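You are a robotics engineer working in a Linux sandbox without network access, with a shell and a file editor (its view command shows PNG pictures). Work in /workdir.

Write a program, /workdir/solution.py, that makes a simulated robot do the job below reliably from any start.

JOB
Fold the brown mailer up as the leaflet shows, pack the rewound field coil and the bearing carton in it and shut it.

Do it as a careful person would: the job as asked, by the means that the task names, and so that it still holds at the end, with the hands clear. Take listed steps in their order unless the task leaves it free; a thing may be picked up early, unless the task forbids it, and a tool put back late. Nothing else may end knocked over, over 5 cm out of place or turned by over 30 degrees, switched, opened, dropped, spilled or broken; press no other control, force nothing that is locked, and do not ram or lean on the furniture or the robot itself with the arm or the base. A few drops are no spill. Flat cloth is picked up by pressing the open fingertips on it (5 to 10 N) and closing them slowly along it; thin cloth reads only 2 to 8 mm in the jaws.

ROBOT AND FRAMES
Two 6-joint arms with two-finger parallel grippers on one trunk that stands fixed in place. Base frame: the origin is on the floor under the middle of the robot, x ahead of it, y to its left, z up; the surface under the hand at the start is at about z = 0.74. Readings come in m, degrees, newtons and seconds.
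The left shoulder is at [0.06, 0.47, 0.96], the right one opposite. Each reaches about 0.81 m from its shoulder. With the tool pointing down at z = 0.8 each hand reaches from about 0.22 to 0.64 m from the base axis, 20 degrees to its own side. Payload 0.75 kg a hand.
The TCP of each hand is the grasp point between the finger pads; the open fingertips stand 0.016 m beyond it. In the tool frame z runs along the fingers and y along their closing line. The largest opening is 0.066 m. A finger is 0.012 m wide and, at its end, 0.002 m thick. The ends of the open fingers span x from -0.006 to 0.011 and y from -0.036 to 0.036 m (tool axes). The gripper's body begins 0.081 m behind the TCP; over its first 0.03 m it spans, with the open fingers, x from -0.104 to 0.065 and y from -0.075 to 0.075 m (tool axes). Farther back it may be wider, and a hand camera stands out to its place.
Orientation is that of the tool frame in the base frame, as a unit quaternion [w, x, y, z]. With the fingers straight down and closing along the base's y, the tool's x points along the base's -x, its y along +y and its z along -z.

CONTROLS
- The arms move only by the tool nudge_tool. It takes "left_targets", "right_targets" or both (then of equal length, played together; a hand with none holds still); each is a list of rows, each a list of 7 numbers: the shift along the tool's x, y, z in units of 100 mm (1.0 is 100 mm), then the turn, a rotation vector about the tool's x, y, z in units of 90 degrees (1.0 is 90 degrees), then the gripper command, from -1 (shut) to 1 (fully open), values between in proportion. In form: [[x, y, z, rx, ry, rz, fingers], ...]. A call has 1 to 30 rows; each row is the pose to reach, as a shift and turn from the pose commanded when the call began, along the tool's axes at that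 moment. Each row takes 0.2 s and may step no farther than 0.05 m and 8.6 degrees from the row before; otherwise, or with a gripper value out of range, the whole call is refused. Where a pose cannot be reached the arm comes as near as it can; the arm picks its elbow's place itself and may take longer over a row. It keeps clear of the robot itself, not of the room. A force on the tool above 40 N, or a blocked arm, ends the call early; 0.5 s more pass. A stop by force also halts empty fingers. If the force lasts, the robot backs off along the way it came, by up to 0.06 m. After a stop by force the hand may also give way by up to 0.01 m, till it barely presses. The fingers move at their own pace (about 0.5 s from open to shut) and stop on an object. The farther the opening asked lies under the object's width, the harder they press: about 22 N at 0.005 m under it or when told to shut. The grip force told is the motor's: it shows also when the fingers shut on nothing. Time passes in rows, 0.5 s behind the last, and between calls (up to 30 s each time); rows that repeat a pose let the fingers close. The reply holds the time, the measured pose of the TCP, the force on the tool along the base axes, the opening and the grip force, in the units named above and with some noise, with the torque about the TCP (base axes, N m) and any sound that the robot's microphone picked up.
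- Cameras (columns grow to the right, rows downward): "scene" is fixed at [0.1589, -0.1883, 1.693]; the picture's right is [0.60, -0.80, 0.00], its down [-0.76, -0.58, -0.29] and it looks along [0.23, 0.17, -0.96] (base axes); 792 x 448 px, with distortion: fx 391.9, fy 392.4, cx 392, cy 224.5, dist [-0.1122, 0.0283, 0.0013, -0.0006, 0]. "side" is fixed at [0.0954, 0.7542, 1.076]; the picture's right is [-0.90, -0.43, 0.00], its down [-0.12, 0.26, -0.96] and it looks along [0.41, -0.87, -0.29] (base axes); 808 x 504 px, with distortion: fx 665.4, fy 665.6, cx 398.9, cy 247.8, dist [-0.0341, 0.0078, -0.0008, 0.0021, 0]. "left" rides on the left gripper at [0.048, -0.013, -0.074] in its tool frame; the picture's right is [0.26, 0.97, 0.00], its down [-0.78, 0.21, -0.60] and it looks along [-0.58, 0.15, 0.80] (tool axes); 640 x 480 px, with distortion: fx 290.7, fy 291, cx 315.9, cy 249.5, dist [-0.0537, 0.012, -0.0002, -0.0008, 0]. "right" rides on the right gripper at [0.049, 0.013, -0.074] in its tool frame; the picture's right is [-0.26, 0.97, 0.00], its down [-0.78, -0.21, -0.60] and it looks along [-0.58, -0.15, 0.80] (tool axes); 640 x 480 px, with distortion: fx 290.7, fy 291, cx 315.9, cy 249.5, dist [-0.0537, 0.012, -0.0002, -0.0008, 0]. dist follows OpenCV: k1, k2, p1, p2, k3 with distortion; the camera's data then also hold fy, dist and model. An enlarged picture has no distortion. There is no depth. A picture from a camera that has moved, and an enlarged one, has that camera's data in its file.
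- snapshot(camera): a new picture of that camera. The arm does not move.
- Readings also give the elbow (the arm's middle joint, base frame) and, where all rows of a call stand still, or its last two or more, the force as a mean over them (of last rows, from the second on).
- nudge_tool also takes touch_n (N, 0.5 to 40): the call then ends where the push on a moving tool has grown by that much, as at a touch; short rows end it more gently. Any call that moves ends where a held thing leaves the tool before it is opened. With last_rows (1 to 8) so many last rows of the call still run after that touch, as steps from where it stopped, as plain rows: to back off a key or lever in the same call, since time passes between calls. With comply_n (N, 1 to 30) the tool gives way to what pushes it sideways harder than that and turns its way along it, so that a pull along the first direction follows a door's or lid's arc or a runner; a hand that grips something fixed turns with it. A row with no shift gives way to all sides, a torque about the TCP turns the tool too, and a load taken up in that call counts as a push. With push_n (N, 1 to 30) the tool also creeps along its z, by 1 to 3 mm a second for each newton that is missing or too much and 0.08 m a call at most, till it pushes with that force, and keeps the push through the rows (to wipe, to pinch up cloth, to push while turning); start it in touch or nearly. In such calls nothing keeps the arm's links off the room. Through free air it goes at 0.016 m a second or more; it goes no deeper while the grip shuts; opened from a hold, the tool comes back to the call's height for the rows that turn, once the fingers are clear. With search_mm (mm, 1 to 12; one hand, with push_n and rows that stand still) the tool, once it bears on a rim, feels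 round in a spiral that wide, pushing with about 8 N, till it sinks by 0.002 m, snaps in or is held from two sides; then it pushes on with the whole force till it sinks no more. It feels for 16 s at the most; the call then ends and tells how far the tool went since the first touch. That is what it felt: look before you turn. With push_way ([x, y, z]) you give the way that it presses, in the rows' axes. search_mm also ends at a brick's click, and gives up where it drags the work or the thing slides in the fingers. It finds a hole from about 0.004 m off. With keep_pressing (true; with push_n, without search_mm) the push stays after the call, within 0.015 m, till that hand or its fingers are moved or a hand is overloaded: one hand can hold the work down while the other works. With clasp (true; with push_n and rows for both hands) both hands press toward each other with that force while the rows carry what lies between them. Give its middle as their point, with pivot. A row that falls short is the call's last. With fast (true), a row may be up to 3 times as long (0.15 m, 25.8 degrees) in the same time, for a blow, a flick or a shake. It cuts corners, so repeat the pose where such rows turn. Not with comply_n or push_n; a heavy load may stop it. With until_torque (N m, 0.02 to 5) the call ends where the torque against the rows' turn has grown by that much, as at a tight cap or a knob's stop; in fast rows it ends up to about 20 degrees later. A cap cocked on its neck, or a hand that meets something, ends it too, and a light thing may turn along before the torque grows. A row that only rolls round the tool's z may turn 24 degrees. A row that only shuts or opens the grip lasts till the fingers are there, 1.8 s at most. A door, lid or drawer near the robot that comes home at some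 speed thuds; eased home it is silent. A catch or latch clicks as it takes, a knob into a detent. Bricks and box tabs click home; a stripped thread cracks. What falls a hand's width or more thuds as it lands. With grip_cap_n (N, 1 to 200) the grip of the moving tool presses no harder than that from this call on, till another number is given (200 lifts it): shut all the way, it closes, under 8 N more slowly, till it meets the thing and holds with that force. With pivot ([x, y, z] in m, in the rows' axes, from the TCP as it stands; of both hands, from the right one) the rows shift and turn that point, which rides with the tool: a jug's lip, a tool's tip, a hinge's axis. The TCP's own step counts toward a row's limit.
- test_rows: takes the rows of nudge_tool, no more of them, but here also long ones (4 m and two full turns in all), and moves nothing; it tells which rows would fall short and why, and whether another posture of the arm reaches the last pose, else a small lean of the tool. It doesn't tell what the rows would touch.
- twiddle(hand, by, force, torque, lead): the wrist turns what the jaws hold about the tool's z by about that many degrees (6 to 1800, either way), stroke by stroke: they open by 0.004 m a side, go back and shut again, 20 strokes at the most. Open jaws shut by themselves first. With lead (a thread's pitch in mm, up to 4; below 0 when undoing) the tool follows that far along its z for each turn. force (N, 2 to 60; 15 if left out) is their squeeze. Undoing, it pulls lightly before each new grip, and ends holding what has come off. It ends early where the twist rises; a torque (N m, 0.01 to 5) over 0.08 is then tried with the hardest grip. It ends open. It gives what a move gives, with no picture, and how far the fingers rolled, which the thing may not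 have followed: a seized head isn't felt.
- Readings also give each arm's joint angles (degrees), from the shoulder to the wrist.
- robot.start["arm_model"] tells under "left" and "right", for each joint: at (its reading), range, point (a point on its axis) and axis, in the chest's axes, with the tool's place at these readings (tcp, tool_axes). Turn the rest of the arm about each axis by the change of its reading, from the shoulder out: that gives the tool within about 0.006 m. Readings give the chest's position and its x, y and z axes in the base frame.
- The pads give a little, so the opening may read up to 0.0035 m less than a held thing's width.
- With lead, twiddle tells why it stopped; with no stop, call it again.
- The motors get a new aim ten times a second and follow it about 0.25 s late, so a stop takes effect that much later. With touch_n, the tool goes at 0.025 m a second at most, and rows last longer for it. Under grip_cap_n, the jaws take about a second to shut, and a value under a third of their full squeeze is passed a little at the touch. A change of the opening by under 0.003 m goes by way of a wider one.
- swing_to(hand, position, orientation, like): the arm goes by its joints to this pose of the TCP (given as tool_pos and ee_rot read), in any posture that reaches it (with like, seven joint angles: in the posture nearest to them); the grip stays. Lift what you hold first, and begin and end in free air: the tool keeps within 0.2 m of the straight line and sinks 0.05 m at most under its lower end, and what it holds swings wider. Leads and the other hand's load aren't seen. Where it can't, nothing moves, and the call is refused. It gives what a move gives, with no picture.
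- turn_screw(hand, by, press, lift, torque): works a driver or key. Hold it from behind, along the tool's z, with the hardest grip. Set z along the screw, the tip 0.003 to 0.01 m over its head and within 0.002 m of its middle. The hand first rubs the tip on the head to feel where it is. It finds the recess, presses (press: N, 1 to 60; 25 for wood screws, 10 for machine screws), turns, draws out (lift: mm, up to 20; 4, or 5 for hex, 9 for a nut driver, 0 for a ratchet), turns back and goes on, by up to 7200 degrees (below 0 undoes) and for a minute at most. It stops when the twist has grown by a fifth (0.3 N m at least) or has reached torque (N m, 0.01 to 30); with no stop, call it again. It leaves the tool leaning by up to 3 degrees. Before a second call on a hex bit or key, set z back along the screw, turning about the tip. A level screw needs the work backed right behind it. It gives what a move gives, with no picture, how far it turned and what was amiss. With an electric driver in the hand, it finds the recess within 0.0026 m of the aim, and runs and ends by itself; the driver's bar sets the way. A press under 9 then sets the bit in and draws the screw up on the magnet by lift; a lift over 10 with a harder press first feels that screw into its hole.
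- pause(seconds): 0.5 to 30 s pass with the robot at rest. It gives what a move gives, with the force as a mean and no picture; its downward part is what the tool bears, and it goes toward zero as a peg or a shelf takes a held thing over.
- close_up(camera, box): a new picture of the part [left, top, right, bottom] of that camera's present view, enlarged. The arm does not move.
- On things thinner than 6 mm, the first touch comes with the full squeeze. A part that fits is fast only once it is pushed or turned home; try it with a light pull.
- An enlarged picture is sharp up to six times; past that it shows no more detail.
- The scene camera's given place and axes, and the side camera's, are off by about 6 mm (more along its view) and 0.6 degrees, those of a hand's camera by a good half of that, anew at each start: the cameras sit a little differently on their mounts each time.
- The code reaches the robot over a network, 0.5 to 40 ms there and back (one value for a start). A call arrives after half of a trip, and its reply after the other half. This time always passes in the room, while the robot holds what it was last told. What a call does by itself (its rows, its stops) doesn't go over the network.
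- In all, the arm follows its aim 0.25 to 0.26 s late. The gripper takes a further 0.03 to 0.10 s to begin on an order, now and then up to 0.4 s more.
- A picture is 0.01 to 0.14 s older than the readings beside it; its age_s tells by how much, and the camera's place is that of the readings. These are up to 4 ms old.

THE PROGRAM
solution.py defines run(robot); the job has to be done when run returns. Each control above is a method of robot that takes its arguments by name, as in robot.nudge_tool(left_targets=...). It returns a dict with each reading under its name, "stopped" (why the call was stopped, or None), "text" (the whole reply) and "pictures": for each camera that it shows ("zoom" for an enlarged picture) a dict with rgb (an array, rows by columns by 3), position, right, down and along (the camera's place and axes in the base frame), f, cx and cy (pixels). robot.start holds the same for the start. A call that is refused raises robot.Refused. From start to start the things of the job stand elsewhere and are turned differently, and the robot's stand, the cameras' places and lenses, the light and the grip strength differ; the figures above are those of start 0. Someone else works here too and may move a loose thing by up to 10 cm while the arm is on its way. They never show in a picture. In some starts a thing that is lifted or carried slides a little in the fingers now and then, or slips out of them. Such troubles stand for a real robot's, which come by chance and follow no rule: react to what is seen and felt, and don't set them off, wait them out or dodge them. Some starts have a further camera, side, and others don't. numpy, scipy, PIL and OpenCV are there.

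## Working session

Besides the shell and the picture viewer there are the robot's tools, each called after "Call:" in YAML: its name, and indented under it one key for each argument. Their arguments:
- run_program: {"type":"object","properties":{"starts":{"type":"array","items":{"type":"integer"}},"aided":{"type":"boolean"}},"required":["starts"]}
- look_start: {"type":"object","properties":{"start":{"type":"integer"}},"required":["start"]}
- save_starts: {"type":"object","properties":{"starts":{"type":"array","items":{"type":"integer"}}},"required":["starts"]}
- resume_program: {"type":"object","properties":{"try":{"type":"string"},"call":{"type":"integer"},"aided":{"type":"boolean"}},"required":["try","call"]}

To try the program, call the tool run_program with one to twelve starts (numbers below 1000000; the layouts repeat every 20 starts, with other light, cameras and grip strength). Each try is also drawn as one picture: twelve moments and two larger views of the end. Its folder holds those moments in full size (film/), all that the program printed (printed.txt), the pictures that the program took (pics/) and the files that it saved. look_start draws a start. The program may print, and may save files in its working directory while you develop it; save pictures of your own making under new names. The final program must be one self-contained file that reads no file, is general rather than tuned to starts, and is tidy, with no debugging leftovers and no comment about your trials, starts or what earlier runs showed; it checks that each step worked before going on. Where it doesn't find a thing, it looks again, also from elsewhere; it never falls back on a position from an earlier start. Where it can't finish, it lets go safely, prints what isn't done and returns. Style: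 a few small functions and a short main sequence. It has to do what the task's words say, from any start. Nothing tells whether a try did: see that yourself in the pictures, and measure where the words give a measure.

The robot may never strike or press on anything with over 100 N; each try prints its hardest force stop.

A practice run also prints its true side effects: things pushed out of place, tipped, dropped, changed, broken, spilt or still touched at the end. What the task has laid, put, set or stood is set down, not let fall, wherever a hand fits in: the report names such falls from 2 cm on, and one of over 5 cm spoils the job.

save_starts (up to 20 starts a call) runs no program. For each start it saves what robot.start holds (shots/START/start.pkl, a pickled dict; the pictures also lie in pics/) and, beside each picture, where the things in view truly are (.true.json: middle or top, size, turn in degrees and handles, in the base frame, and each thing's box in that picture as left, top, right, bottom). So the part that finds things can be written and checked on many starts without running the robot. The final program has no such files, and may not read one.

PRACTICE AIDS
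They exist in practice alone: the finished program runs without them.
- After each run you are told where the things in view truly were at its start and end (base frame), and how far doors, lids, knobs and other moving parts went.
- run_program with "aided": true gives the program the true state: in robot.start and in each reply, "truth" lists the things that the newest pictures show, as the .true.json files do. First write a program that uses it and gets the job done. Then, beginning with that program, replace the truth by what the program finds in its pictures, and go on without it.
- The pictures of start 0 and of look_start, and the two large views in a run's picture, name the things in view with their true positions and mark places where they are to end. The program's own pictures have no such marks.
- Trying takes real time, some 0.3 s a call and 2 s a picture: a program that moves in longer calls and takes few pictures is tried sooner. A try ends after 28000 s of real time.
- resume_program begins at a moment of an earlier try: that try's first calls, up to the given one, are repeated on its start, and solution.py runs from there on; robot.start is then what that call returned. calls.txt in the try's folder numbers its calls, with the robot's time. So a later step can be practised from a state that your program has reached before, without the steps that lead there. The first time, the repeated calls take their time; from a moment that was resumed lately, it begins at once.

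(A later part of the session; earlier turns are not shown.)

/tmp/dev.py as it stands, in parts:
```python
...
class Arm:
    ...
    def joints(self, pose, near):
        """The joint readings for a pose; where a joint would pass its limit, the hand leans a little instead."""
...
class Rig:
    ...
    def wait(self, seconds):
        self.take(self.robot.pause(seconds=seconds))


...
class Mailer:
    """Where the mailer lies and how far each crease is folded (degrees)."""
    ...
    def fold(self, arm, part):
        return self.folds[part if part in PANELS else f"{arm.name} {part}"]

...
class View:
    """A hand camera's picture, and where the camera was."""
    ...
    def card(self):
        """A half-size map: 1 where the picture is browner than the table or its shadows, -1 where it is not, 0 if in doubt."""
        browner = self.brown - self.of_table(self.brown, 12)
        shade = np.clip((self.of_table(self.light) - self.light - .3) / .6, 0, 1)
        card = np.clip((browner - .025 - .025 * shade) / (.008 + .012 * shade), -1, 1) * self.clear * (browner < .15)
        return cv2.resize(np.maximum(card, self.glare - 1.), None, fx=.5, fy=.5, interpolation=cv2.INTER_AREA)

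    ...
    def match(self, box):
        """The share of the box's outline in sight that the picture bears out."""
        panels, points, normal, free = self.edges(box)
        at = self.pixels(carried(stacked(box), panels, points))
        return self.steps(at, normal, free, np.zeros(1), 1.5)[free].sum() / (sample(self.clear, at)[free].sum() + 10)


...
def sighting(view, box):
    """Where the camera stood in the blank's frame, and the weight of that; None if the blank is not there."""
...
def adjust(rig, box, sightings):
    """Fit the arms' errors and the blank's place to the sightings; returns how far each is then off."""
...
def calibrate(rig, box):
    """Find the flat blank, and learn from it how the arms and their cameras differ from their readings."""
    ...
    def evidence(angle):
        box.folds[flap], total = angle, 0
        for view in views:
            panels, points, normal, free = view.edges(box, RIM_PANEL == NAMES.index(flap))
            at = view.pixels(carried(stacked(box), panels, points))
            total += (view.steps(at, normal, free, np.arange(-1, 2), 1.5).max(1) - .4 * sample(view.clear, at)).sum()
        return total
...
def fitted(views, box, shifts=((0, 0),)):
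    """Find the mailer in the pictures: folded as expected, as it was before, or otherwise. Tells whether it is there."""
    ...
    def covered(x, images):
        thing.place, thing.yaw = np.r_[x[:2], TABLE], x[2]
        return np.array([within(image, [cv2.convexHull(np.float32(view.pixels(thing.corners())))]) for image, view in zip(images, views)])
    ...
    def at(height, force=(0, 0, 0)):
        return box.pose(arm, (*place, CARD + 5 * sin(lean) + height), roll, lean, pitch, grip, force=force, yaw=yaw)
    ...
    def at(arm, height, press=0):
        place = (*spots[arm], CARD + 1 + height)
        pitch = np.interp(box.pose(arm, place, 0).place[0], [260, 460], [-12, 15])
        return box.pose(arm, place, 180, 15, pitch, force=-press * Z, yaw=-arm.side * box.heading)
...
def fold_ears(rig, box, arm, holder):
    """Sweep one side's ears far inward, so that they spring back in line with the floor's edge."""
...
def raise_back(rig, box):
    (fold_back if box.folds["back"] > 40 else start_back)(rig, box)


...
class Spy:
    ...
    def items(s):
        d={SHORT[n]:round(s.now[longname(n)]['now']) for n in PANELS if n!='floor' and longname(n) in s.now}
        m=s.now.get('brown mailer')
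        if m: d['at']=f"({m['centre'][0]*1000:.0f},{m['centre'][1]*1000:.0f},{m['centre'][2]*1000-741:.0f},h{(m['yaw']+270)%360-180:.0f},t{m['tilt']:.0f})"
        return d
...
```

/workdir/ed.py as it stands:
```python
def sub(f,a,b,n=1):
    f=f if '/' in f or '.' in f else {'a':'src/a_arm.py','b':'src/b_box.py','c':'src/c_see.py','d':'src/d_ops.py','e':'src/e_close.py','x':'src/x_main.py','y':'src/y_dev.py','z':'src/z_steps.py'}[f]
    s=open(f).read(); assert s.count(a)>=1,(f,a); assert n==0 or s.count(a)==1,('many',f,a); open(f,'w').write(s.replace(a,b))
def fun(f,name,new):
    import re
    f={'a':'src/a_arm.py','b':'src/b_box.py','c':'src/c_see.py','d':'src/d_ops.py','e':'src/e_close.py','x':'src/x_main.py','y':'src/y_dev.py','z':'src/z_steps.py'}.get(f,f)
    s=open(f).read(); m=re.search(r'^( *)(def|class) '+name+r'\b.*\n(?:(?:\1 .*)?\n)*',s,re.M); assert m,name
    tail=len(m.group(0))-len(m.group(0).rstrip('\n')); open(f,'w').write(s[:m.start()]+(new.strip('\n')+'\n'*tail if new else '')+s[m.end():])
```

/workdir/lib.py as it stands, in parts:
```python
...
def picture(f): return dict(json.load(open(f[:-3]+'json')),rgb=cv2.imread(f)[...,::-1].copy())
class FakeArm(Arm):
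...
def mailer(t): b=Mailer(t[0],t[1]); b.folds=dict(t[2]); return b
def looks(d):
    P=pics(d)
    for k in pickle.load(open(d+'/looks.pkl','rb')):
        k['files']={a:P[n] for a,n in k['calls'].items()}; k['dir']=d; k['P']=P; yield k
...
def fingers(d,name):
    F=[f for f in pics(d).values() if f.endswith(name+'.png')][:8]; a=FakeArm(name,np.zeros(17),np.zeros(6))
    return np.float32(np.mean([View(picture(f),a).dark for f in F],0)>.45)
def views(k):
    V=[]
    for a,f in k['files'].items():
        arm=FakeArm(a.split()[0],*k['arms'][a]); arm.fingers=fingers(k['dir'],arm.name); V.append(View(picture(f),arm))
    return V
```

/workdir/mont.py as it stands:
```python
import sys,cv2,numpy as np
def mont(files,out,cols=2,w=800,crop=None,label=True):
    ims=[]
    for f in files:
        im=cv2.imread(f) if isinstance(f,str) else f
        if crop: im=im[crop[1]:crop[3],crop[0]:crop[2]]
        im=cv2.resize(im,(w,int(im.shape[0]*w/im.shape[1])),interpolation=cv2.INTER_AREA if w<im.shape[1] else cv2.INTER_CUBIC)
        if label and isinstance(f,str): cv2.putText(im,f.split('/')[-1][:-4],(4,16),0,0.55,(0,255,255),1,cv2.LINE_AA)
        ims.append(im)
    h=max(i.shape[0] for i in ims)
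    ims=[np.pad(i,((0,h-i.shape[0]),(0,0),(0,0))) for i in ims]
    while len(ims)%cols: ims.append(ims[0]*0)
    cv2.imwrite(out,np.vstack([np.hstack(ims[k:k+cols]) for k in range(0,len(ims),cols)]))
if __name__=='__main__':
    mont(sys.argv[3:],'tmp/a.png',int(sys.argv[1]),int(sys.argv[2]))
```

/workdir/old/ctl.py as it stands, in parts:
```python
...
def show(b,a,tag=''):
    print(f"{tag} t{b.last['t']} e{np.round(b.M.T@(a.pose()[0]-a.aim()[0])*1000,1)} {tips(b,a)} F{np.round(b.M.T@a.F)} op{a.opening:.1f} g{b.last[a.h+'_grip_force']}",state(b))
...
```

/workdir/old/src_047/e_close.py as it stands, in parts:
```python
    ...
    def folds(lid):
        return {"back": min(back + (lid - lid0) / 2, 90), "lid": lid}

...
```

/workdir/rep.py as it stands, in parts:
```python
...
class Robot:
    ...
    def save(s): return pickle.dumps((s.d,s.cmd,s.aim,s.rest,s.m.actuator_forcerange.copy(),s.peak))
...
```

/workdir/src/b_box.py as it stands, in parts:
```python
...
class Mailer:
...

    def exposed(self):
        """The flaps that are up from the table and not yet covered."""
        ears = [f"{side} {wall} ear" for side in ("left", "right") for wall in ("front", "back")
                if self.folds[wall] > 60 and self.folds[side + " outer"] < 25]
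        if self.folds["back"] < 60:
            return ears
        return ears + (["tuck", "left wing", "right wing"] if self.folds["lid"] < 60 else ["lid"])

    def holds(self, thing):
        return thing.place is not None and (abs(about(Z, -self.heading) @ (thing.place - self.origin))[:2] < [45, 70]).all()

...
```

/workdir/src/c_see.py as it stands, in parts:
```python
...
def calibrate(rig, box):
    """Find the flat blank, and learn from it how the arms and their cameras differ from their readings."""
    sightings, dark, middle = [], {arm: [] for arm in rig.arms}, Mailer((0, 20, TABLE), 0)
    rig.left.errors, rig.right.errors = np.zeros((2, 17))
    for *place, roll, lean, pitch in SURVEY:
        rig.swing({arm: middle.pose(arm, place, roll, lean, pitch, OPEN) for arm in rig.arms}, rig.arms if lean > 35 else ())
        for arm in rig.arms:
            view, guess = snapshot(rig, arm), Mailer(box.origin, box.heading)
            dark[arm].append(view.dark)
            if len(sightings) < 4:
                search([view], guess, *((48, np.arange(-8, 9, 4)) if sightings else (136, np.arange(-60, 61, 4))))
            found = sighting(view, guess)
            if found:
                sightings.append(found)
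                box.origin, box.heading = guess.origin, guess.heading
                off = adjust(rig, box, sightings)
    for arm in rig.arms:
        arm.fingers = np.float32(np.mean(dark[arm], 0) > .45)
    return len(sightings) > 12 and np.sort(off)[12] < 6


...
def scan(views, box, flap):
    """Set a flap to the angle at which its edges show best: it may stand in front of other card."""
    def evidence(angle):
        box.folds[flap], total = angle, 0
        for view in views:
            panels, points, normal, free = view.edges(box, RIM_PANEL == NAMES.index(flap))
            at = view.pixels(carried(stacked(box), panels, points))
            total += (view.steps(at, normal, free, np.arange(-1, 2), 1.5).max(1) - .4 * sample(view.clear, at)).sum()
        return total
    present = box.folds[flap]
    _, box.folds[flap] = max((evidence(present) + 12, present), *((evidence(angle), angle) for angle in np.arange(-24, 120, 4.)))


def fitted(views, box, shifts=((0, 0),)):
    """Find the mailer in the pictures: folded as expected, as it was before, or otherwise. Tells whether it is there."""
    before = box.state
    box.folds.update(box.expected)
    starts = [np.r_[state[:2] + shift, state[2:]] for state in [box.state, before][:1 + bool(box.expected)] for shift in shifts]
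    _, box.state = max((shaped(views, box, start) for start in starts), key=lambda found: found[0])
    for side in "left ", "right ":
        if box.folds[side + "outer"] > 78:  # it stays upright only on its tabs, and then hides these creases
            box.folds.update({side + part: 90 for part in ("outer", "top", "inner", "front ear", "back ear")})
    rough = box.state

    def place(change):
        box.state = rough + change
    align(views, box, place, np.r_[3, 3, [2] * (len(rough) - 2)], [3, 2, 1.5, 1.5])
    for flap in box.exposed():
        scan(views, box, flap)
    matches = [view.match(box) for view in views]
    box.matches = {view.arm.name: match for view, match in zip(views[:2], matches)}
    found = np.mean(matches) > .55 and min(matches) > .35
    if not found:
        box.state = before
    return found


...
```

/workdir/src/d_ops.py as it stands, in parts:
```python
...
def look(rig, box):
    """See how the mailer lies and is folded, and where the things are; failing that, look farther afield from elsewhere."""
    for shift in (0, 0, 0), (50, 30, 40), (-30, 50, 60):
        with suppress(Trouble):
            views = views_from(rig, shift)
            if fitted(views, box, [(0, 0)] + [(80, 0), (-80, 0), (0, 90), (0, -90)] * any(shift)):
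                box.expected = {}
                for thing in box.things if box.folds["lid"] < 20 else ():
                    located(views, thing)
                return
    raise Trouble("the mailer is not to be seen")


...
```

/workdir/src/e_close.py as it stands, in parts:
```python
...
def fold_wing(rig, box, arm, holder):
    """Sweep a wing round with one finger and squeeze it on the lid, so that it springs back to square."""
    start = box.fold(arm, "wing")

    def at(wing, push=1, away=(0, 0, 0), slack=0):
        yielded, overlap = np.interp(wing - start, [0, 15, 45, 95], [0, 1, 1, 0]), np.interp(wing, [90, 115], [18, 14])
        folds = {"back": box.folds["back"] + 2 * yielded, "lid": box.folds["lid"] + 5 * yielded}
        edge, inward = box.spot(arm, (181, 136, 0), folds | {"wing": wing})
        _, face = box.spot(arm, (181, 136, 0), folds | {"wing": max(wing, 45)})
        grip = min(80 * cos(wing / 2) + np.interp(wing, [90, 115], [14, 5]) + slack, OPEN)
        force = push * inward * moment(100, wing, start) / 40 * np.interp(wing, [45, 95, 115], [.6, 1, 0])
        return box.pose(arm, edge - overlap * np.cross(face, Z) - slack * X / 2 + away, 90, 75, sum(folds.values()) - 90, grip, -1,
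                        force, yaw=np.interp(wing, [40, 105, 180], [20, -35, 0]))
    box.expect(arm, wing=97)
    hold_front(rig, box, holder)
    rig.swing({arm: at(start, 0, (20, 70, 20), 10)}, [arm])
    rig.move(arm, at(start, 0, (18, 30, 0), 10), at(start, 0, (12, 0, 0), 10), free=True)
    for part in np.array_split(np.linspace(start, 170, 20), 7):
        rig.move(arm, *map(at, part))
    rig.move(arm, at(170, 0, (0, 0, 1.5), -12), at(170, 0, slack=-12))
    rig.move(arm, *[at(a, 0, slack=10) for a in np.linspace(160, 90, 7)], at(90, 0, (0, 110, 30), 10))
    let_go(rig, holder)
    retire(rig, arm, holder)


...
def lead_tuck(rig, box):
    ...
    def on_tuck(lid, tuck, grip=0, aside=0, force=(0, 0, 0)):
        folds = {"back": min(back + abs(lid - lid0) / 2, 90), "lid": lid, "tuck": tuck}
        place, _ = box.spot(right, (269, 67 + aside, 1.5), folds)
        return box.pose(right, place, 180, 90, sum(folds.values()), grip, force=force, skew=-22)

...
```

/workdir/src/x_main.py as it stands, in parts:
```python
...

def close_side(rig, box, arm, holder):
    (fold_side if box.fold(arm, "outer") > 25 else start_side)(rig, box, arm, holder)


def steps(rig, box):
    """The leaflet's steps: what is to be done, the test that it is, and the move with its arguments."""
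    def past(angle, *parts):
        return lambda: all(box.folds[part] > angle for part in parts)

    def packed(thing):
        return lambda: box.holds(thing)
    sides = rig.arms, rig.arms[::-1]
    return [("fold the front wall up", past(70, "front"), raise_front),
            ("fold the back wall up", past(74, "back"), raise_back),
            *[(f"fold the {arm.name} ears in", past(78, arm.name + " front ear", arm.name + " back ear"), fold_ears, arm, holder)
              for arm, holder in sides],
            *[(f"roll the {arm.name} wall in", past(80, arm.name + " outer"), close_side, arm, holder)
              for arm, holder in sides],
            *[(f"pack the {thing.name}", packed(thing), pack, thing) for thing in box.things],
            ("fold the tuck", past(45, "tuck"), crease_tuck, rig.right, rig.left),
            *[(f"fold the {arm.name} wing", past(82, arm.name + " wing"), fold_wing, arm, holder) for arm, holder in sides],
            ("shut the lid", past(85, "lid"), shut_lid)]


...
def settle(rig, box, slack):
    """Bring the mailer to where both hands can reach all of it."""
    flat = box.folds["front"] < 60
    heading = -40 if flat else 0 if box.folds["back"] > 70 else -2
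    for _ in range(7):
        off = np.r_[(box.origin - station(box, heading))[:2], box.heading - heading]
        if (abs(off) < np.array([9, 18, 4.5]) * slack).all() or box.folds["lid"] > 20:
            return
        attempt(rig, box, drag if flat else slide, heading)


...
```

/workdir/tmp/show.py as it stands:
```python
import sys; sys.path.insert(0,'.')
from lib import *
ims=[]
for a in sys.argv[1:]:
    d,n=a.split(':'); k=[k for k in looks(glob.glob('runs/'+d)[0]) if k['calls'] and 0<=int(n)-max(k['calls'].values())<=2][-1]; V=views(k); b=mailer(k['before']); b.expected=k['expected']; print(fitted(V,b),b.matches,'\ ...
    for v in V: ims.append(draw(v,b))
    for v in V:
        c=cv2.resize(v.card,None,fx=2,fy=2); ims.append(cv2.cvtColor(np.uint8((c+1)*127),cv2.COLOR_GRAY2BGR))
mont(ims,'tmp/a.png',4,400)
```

```bash
cd /workdir; export OMP_NUM_THREADS=1 OPENBLAS_NUM_THREADS=1; cat > tmp/e.py <<'E'
from ed import *
fun('b','exposed','''
    def exposed(self):
        """The panels that are up from the table and not yet covered."""
        parts = ["front"] * bool(self.folds["front"] > 40)
        parts += [f"{side} {wall} ear" for side in ("left", "right") for wall in ("front", "back")
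                  if self.folds[wall] > 60 and self.folds[side + " outer"] < 25]
        if self.folds["back"] < 60:
            return parts
        return parts + (["tuck", "left wing", "right wing"] if self.folds["lid"] < 60 else ["lid"])
''')
sub('c','''it may stand in front of other card."""''','''it may stand in front of other card, or of its own brown shadow."""''')
sub('c','''    present = box.folds[flap]
    _, box.folds[flap] = max((evidence(present) + 12, present), *((evidence(angle), angle) for angle in np.arange(-24, 120, 4.)))''',
'''    present, angles = box.folds[flap], np.arange(68, 94, 2.) if flap == "front" else np.arange(-24, 120, 4.)
    _, box.folds[flap] = max((evidence(present) + 12, present), *((evidence(angle), angle) for angle in angles))''')
sub('x','flat = box.folds["front"] < 60\n','flat = box.folds["front"] < 60 and box.folds["back"] < 40\n')
sub('x','''def close_side(''','''def close_ears(rig, box, arm, holder):
    """A back wall that has sunk is raised again first: with an ear in, it cannot be folded past upright."""
    if box.folds["back"] < 70 and max(box.fold(side, "back ear") for side in rig.arms) < 45:
        raise_back(rig, box)
    else:
        fold_ears(rig, box, arm, holder)


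def close_side(''')
sub('x','back ear"), fold_ears, arm, holder)','back ear"), close_ears, arm, holder)')
sub('e','''at(170, 0, slack=-12))
''','''at(170, 0, slack=-12))
    if arm is rig.right:  # folded a little farther, this wing leaves room for a finger behind the tuck
        rig.wait(1.5)
''')
sub('e','(269, 67 + aside, 1.5)','(270, 69.5 + aside, 1.5)')
E
PYTHONPATH=. python3 tmp/e.py
timeout 550 python3 tmp/ev.py 056 n=1 2>&1 | tail -12 | cut -c1-220; d=runs/056_start18029; awk '/== crease/,/== wingL/' $d/lines.txt | cut -c1-150 | sed -n '6,26p'
```

```text
 99 looks; s each 1.1 match [0.5  0.6  0.73]
final x:0.3 y:0.4 h:0.2 F:0.7 B:1.0 L:1.2 T:2.6 lfe:0.8 lbe:2.1 lw:0.7 lo:1.3 lt:3.4 li:4.7 rfe:1.7 rbe:1.5 rw:1.0 ro:0.7 rt:2.0 ri:2.9
2 bad
60 651 sideL m0.59 li=55/74
60 694 sideL m0.63 li=55/74
471 t868 L2 tip(-60,18,49.5) e(-0.5,0.3,-1.5) op2.6 | at=(370,41,0,h-1,t0)
472 t869 L1 tip(-58,19,49.6) e(1.7,1.1,-2.2) op2.6 | at=(363,43,0,h0,t0)
473 t870 L1 tip(-59,19,49.6) e(1.3,0.9,-2.3) op2.6 | at=(362,42,1,h0,t0)
474 t871 L2 tip(-60,18,49.9) e(-0.2,0.1,-2.0) op39.5 | at=(362,42,0,h0,t0)
475 t873 L7 tip(-89,148,112.0) e(1.4,-0.4,0.1) op39.5 | 
476 t878 L26 tip(0,230,144.5) e(-0.7,-0.8,0.1) op65.6 | 
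479 t881 L8 tip(-98,138,265.3) e(-0.4,0.5,0.9) op65.6 R8 tip(-96,-137,263.7) e(1.7,0.2,-0.8) op66.4 | 
482 t883 L8 tip(0,230,143.9) e(-1.0,-0.7,-0.5) op65.6 R8 tip(1,-275,144.2) e(0.5,-0.3,-0.2) op66.4 | 
-- look 482 wingL (352,43,1) F=87 B=89 T=54 lfe=90 lbe=90 lo=90 lt=88 li=91 rfe=85 rbe=89 ro=91 rt=85 ri=92 m[0.86 0.69] ERR  coil[364  75] rton[362  
483 t890 R26 tip(-89,-150,111.0) e(0.2,0.5,0.0) op50.0 | 
485 t891 R6 tip(-60,-57,51.1) e(-0.3,-0.7,0.2) op50.0 | 
486 t892 R2 tip(-60,-56,50.7) e(-0.8,-0.1,-0.2) op2.6 | at=(363,42,1,h0,t0)
487 t893 R2 tip(-60,-56,50.9) e(-0.8,-0.0,-0.0) op2.6 | 
488 t894 R2 tip(-60,-55,51.0) e(0.4,0.7,0.1) op2.6 | at=(363,43,0,h0,t0)
489 t895 R1 tip(-60,-56,50.8) e(0.2,0.2,-0.0) op2.6 | at=(363,42,1,h0,t0)
490 t900 L24 tip(114,204,147.4) e(-1.0,-0.5,0.9) op65.6 | at=(363,42,0,h0,t0)
491 t902 L4 tip(107,134,126.8) e(-0.3,-0.3,0.4) op65.6 | 
492 t903 L3 tip(69,130,125.4) e(-4.6,-1.7,-2.1) op65.2 | lw=28 at=(363,42,1,h0,t0)
493 t904 L3 tip(52,116,124.6) e(-2.1,-0.7,-0.1) op65.2 | lw=52 at=(362,42,2,h0,t1)
494 t906 L5 tip(51,89,124.7) e(-0.2,-0.7,0.1) op65.3 | L=2 lw=75
495 t908 L5 tip(49,60,128.4) e(2.6,-1.7,2.5) op62.9 | L=-1 lw=102 at=(362,41,1,h0,t1)
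```

```bash
cd /workdir; export OMP_NUM_THREADS=1 OPENBLAS_NUM_THREADS=1; cat > tmp/mm.py <<'E'
import sys; sys.path.insert(0,'.')
from lib import *
from multiprocessing import Pool
cv2.setNumThreads(1)
def one(k):
    V=views(k); b=mailer(k['true']); b.state=k['got']; m=[v.match(b) for v in V]
    b.origin=b.origin+[14,14,0]; w=[v.match(b) for v in V]
    return k['dir'][-5:],max(k['calls'].values()),k['step'],np.mean(m),min(m),np.mean(w)
K=[k for d in sorted(glob.glob('runs/'+sys.argv[1])) for k in looks(d) if k['kind']=='look']
R=Pool(2).map(one,K); A=np.array([r[3:] for r in R]); print(np.percentile(A,[0,5,50,100],axis=0).T)
print(' | '.join(f'{r[0]} {r[1]} {r[2]} {r[3]:.2f} {r[4]:.2f}' for r in sorted(R,key=lambda r:r[3])[:5]))
E
python3 tmp/mm.py '056*'; python3 mk.py warm lid
```

```text
[[0.58 0.64 0.78 0.9 ]
 [0.39 0.5  0.72 0.87]
 [0.02 0.03 0.05 0.29]]
18029 57 front 0.58 0.44 | 18029 160 back 0.58 0.39 | 18029 45 front 0.60 0.42 | 18029 130 back 0.61 0.45 | 18029 114 front 0.63 0.51
```

```bash
cd /workdir; export OMP_NUM_THREADS=1 OPENBLAS_NUM_THREADS=1; python3 tmp/show.py '056*18029:58' | tail -1 | sed 's/np.float32//g' | cut -c100-; python3 -c "
from PIL import Image; im=Image.open('tmp/a.png'); im.resize((1280,480)).save('tmp/a.png')"
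cat > tmp/cm.py <<'E'
import sys; sys.path.insert(0,'.')
import lib
from lib import *
from multiprocessing import Pool
cv2.setNumThreads(1)
def one(d):
    F=[f for f in sorted(glob.glob(d+'/pics/*.png'),key=lambda f:int(os.path.basename(f).split('_')[0])) if not os.path.basename(f).startswith('000')][:16]
    class R: pass
    rig=R(); rig.arms=rig.left,rig.right=[FakeArm(n,np.zeros(17),np.array([0,0,1.5,0,1,0.])) for n in('left','right')]; it=iter(F); M=[]
    def swing(t,flipped=()):
        for a,p in t.items(): a.q=a.joints(p,np.eye(6)[4]*(-999 if a in flipped else 999))
    rig.swing=swing; lib.snapshot=lambda rig,arm: View(picture(next(it)),arm); old=lib.View.match; oa=lib.adjust; off=[]
    def match(s,b): M.append(old(s,b)); return M[-1]
    def adj(*a): off.append(oa(*a)); return off[-1]
    lib.View.match=match; lib.adjust=adj; ok=calibrate(rig,Mailer((340,40,740),0)); lib.View.match=old; lib.adjust=oa
    return f"{d.split('start')[1]} {ok} {np.sort(M)[:5]} off {np.sort(off[-1])[[6,12,-1]]}"
print('\n'.join(Pool(2).map(one,sorted(sum([glob.glob('runs/'+g+'*') for g in sys.argv[1:]],[])),1)))
E
timeout 560 python3 tmp/cm.py 055 056
```

```text
0.] [(0.52), (0.64), (0.26), (0.58)] [(0.6), (0.74), (0.44), (0.53)]
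10194 True [0.67 0.74 0.75 0.76 0.77] off [1.39 1.87 2.23]
11315 True [0.69 0.73 0.74 0.74 0.74] off [1.32 2.39 3.02]
1200 True [0.73 0.77 0.77 0.78 0.79] off [1.26 1.65 2.75]
12437 True [0.73 0.74 0.74 0.75 0.76] off [1.32 2.36 3.58]
13558 True [0.74 0.77 0.78 0.78 0.8 ] off [1.16 1.77 2.46]
2341 True [0.68 0.69 0.75 0.76 0.8 ] off [1.4  1.88 4.46]
3463 True [0.72 0.73 0.73 0.74 0.75] off [1.36 1.92 2.58]
4586 True [0.73 0.73 0.76 0.76 0.78] off [1.2  1.89 3.37]
5707 True [0.61 0.61 0.62 0.64 0.65] off [1.1  2.72 3.51]
6830 True [0.57 0.58 0.65 0.67 0.68] off [ 1.41  3.34 14.44]
7951 True [0.67 0.71 0.72 0.72 0.72] off [1.25 1.65 2.57]
9072 True [0.63 0.67 0.68 0.7  0.72] off [1.35 1.97 2.82]
14660 True [0.67 0.67 0.67 0.67 0.69] off [1.21 1.72 2.69]
15782 True [0.72 0.72 0.73 0.73 0.74] off [1.12 2.01 2.12]
16904 True [0.74 0.75 0.75 0.76 0.78] off [0.88 1.62 2.31]
18029 True [0.47 0.53 0.55 0.65 0.67] off [ 1.2   4.44 48.65]
```

View /workdir/tmp/a.png

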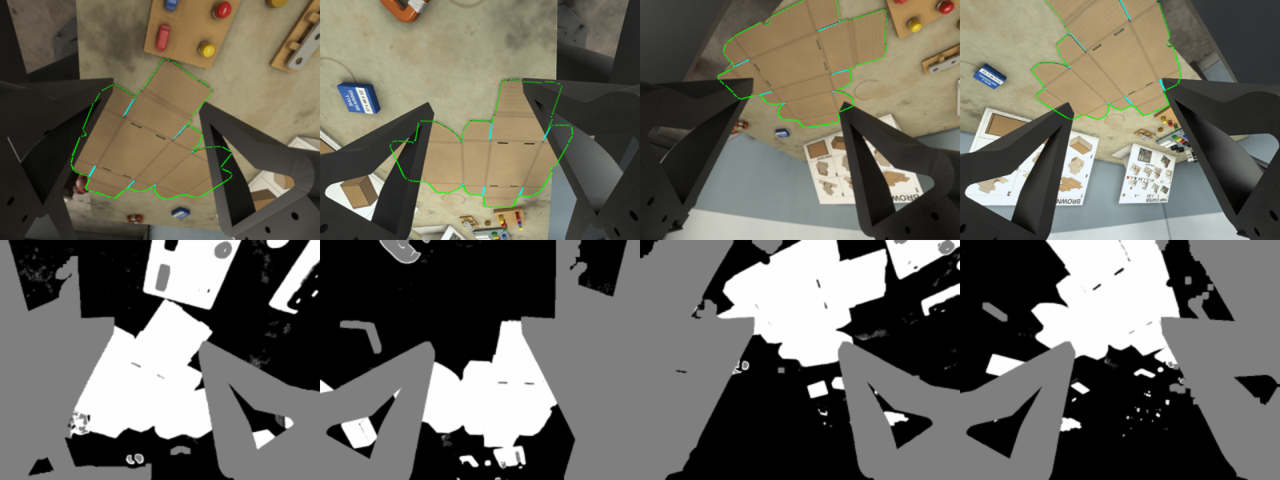

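```bash
cd /workdir; export OMP_NUM_THREADS=1 OPENBLAS_NUM_THREADS=1; cat > tmp/cm2.py <<'E'
import sys; sys.path.insert(0,'.')
import lib
from lib import *
from multiprocessing import Pool
cv2.setNumThreads(1)
def one(d):
    A=[f for f in sorted(glob.glob(d+'/pics/*.png'),key=lambda f:int(os.path.basename(f).split('_')[0])) if not os.path.basename(f).startswith('000')]
    class R: pass
    rig=R(); rig.arms=rig.left,rig.right=[FakeArm(n,np.zeros(17),np.array([0,0,1.5,0,1,0.])) for n in('left','right')]; it=iter(A); V=[]
    def swing(t,flipped=()):
        for a,p in t.items(): a.q=a.joints(p,np.eye(6)[4]*(-999 if a in flipped else 999))
    def snap(rig,arm): V.append(View(picture(next(it)),arm)); return V[-1]
    rig.swing=swing; lib.snapshot=snap; oa=lib.adjust; off=[]
    def adj(*a): off.append(oa(*a)); return off[-1]
    lib.adjust=adj; box=Mailer((340,40,740),0); ok=calibrate(rig,box); lib.adjust=oa; blank=Mailer(np.zeros(3),0)
    def later():
        W=[]
        for pl in home,lookout:
            swing({a:pl(a) for a in rig.arms}); W+=[View(picture(A[16+len(W)+i]),a) for i,a in enumerate(rig.arms)]
        return np.array([w.match(box) for w in W])
    out=f"{d.split('start')[1]} m{np.int32([100*v.match(blank) for v in V[:16]])} off{np.int32(off[-1])} later{later()}"
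    if len(sys.argv)>2:
      for _ in range(2):
        S=[s for v in V[:16] if (s:=sighting(v,box))]; o=adjust(rig,box,S); S=[s for s,m in zip(S,o) if m<8]; adjust(rig,box,S)
        out+=f"\n      m{np.int32([100*v.match(blank) for v in V[:16]])} off{np.int32(o)} later{later()}"
    return out
print('\n'.join(Pool(2).map(one,sum([glob.glob('runs/'+g) for g in sys.argv[1].split(',')],[]),1)))
E
timeout 560 python3 tmp/cm2.py '056*18029,055*6830,055*5707,055*2341' 2
```

```text
18029 m[64 80 69 73 52 70 67 54 71 78 46 78 73 73 70 81] off[ 4  0  3  1  7  1  3  1  3  1 48  1  5  0  2  0] later[0.73 0.81 0.44 0.73]
      m[64 80 69 73 52 70 67 54 71 78 46 78 73 73 70 81] off[ 4  0  3  1  6  1  3  1  3  1 48  1  5  0  2  0] later[0.77 0.81 0.7  0.73]
      m[64 80 69 73 52 70 67 54 71 78 46 78 73 73 70 81] off[ 4  0  3  1  6  1  3  1  3  1 48  1  5  0  2  0] later[0.77 0.81 0.7  0.73]
6830 m[67 73 68 73 57 74 70 64 75 77 57 83 72 82 68 85] off[ 1  0  0  2  4  0  3  1  3  1 14  1  2  1  1  1] later[0.75 0.86 0.76 0.81]
      m[67 73 68 73 57 74 70 64 75 77 57 83 72 82 68 85] off[ 1  0  0  2  4  1  3  1  3  1 14  1  2  1  1  1] later[0.75 0.86 0.78 0.81]
      m[67 73 68 73 57 74 70 64 75 77 57 83 72 82 68 85] off[ 1  0  0  2  4  1  3  1  3  1 14  1  2  1  1  1] later[0.75 0.86 0.78 0.81]
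5707 m[76 66 75 63 61 65 73 61 65 62 72 66 70 64 77 68] off[0 1 1 2 2 0 3 2 3 2 1 1 1 1 0 1] later[0.75 0.67 0.69 0.58]
      m[76 66 75 63 61 65 73 61 65 62 72 66 70 64 77 68] off[0 1 1 2 2 0 3 2 3 2 1 1 1 1 0 1] later[0.75 0.67 0.69 0.58]
      m[76 66 75 63 61 65 73 61 65 62 72 66 70 64 77 68] off[0 1 1 2 2 0 3 2 3 2 1 1 1 1 0 1] later[0.75 0.67 0.69 0.58]
2341 m[85 80 84 80 67 80 76 69 84 74 83 86 83 86 86 86] off[1 0 1 1 1 0 4 2 1 1 0 1 1 1 0 1] later[0.86 0.87 0.84 0.82]
      m[85 80 84 80 67 80 76 69 84 74 83 86 83 86 86 86] off[1 0 1 1 1 0 4 2 1 1 0 1 1 1 0 1] later[0.86 0.87 0.84 0.82]
      m[85 80 84 80 67 80 76 69 84 74 83 86 83 86 86 86] off[1 0 1 1 1 0 4 2 1 1 0 1 1 1 0 1] later[0.86 0.87 0.84 0.82]
```

```bash
cd /workdir; export OMP_NUM_THREADS=1 OPENBLAS_NUM_THREADS=1; cat > tmp/e.py <<'E'
from ed import *
sub('c','sightings, dark, middle = [], {arm','sightings, off, dark, middle = [], [], {arm')
sub('c','    return len(sightings) > 12 and np.sort(off)[12] < 6\n','''    sound = [found for found, miss in zip(sightings, off) if miss < 8]
    return len(sound) > 11 and np.median(adjust(rig, box, sound)) < 4
''')
sub('c','def fitted(views, box, shifts=((0, 0),)):','def fitted(views, box, shifts, enough):')
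sub('c','found = np.mean(matches) > .55 and min(matches) > .35','found = np.mean(matches) > enough and min(matches) > enough - .2')
sub('d','for shift in (0, 0, 0), (50, 30, 40), (-30, 50, 60):','for shift, enough in ((0, 0, 0), .55), ((50, 30, 40), .5), ((-30, 50, 60), .43):')
sub('d','* any(shift)):','* any(shift), enough):')
sub('tmp/ev.py','fitted(V,b)','fitted(V,b,[(0,0)],.55)')
sub('tmp/show.py','fitted(V,b)','fitted(V,b,[(0,0)],.55)')
E
PYTHONPATH=. python3 tmp/e.py; timeout 300 python3 tmp/cm2.py '056*18029,055*6830' | cut -c1-160; python3 mk.py warm lid; cp -r src old/src_057
```

```text
18029 m[64 80 69 73 52 70 67 54 71 78 46 78 73 73 70 81] off[4 0 1 1 5 1 3 1 2 1 1 1 0 0 0] later[0.77 0.81 0.7  0.73]
6830 m[67 73 68 73 57 74 70 64 75 77 57 83 72 82 68 85] off[1 0 0 2 3 0 3 1 1 1 1 1 1 1 1] later[0.75 0.86 0.78 0.81]
```

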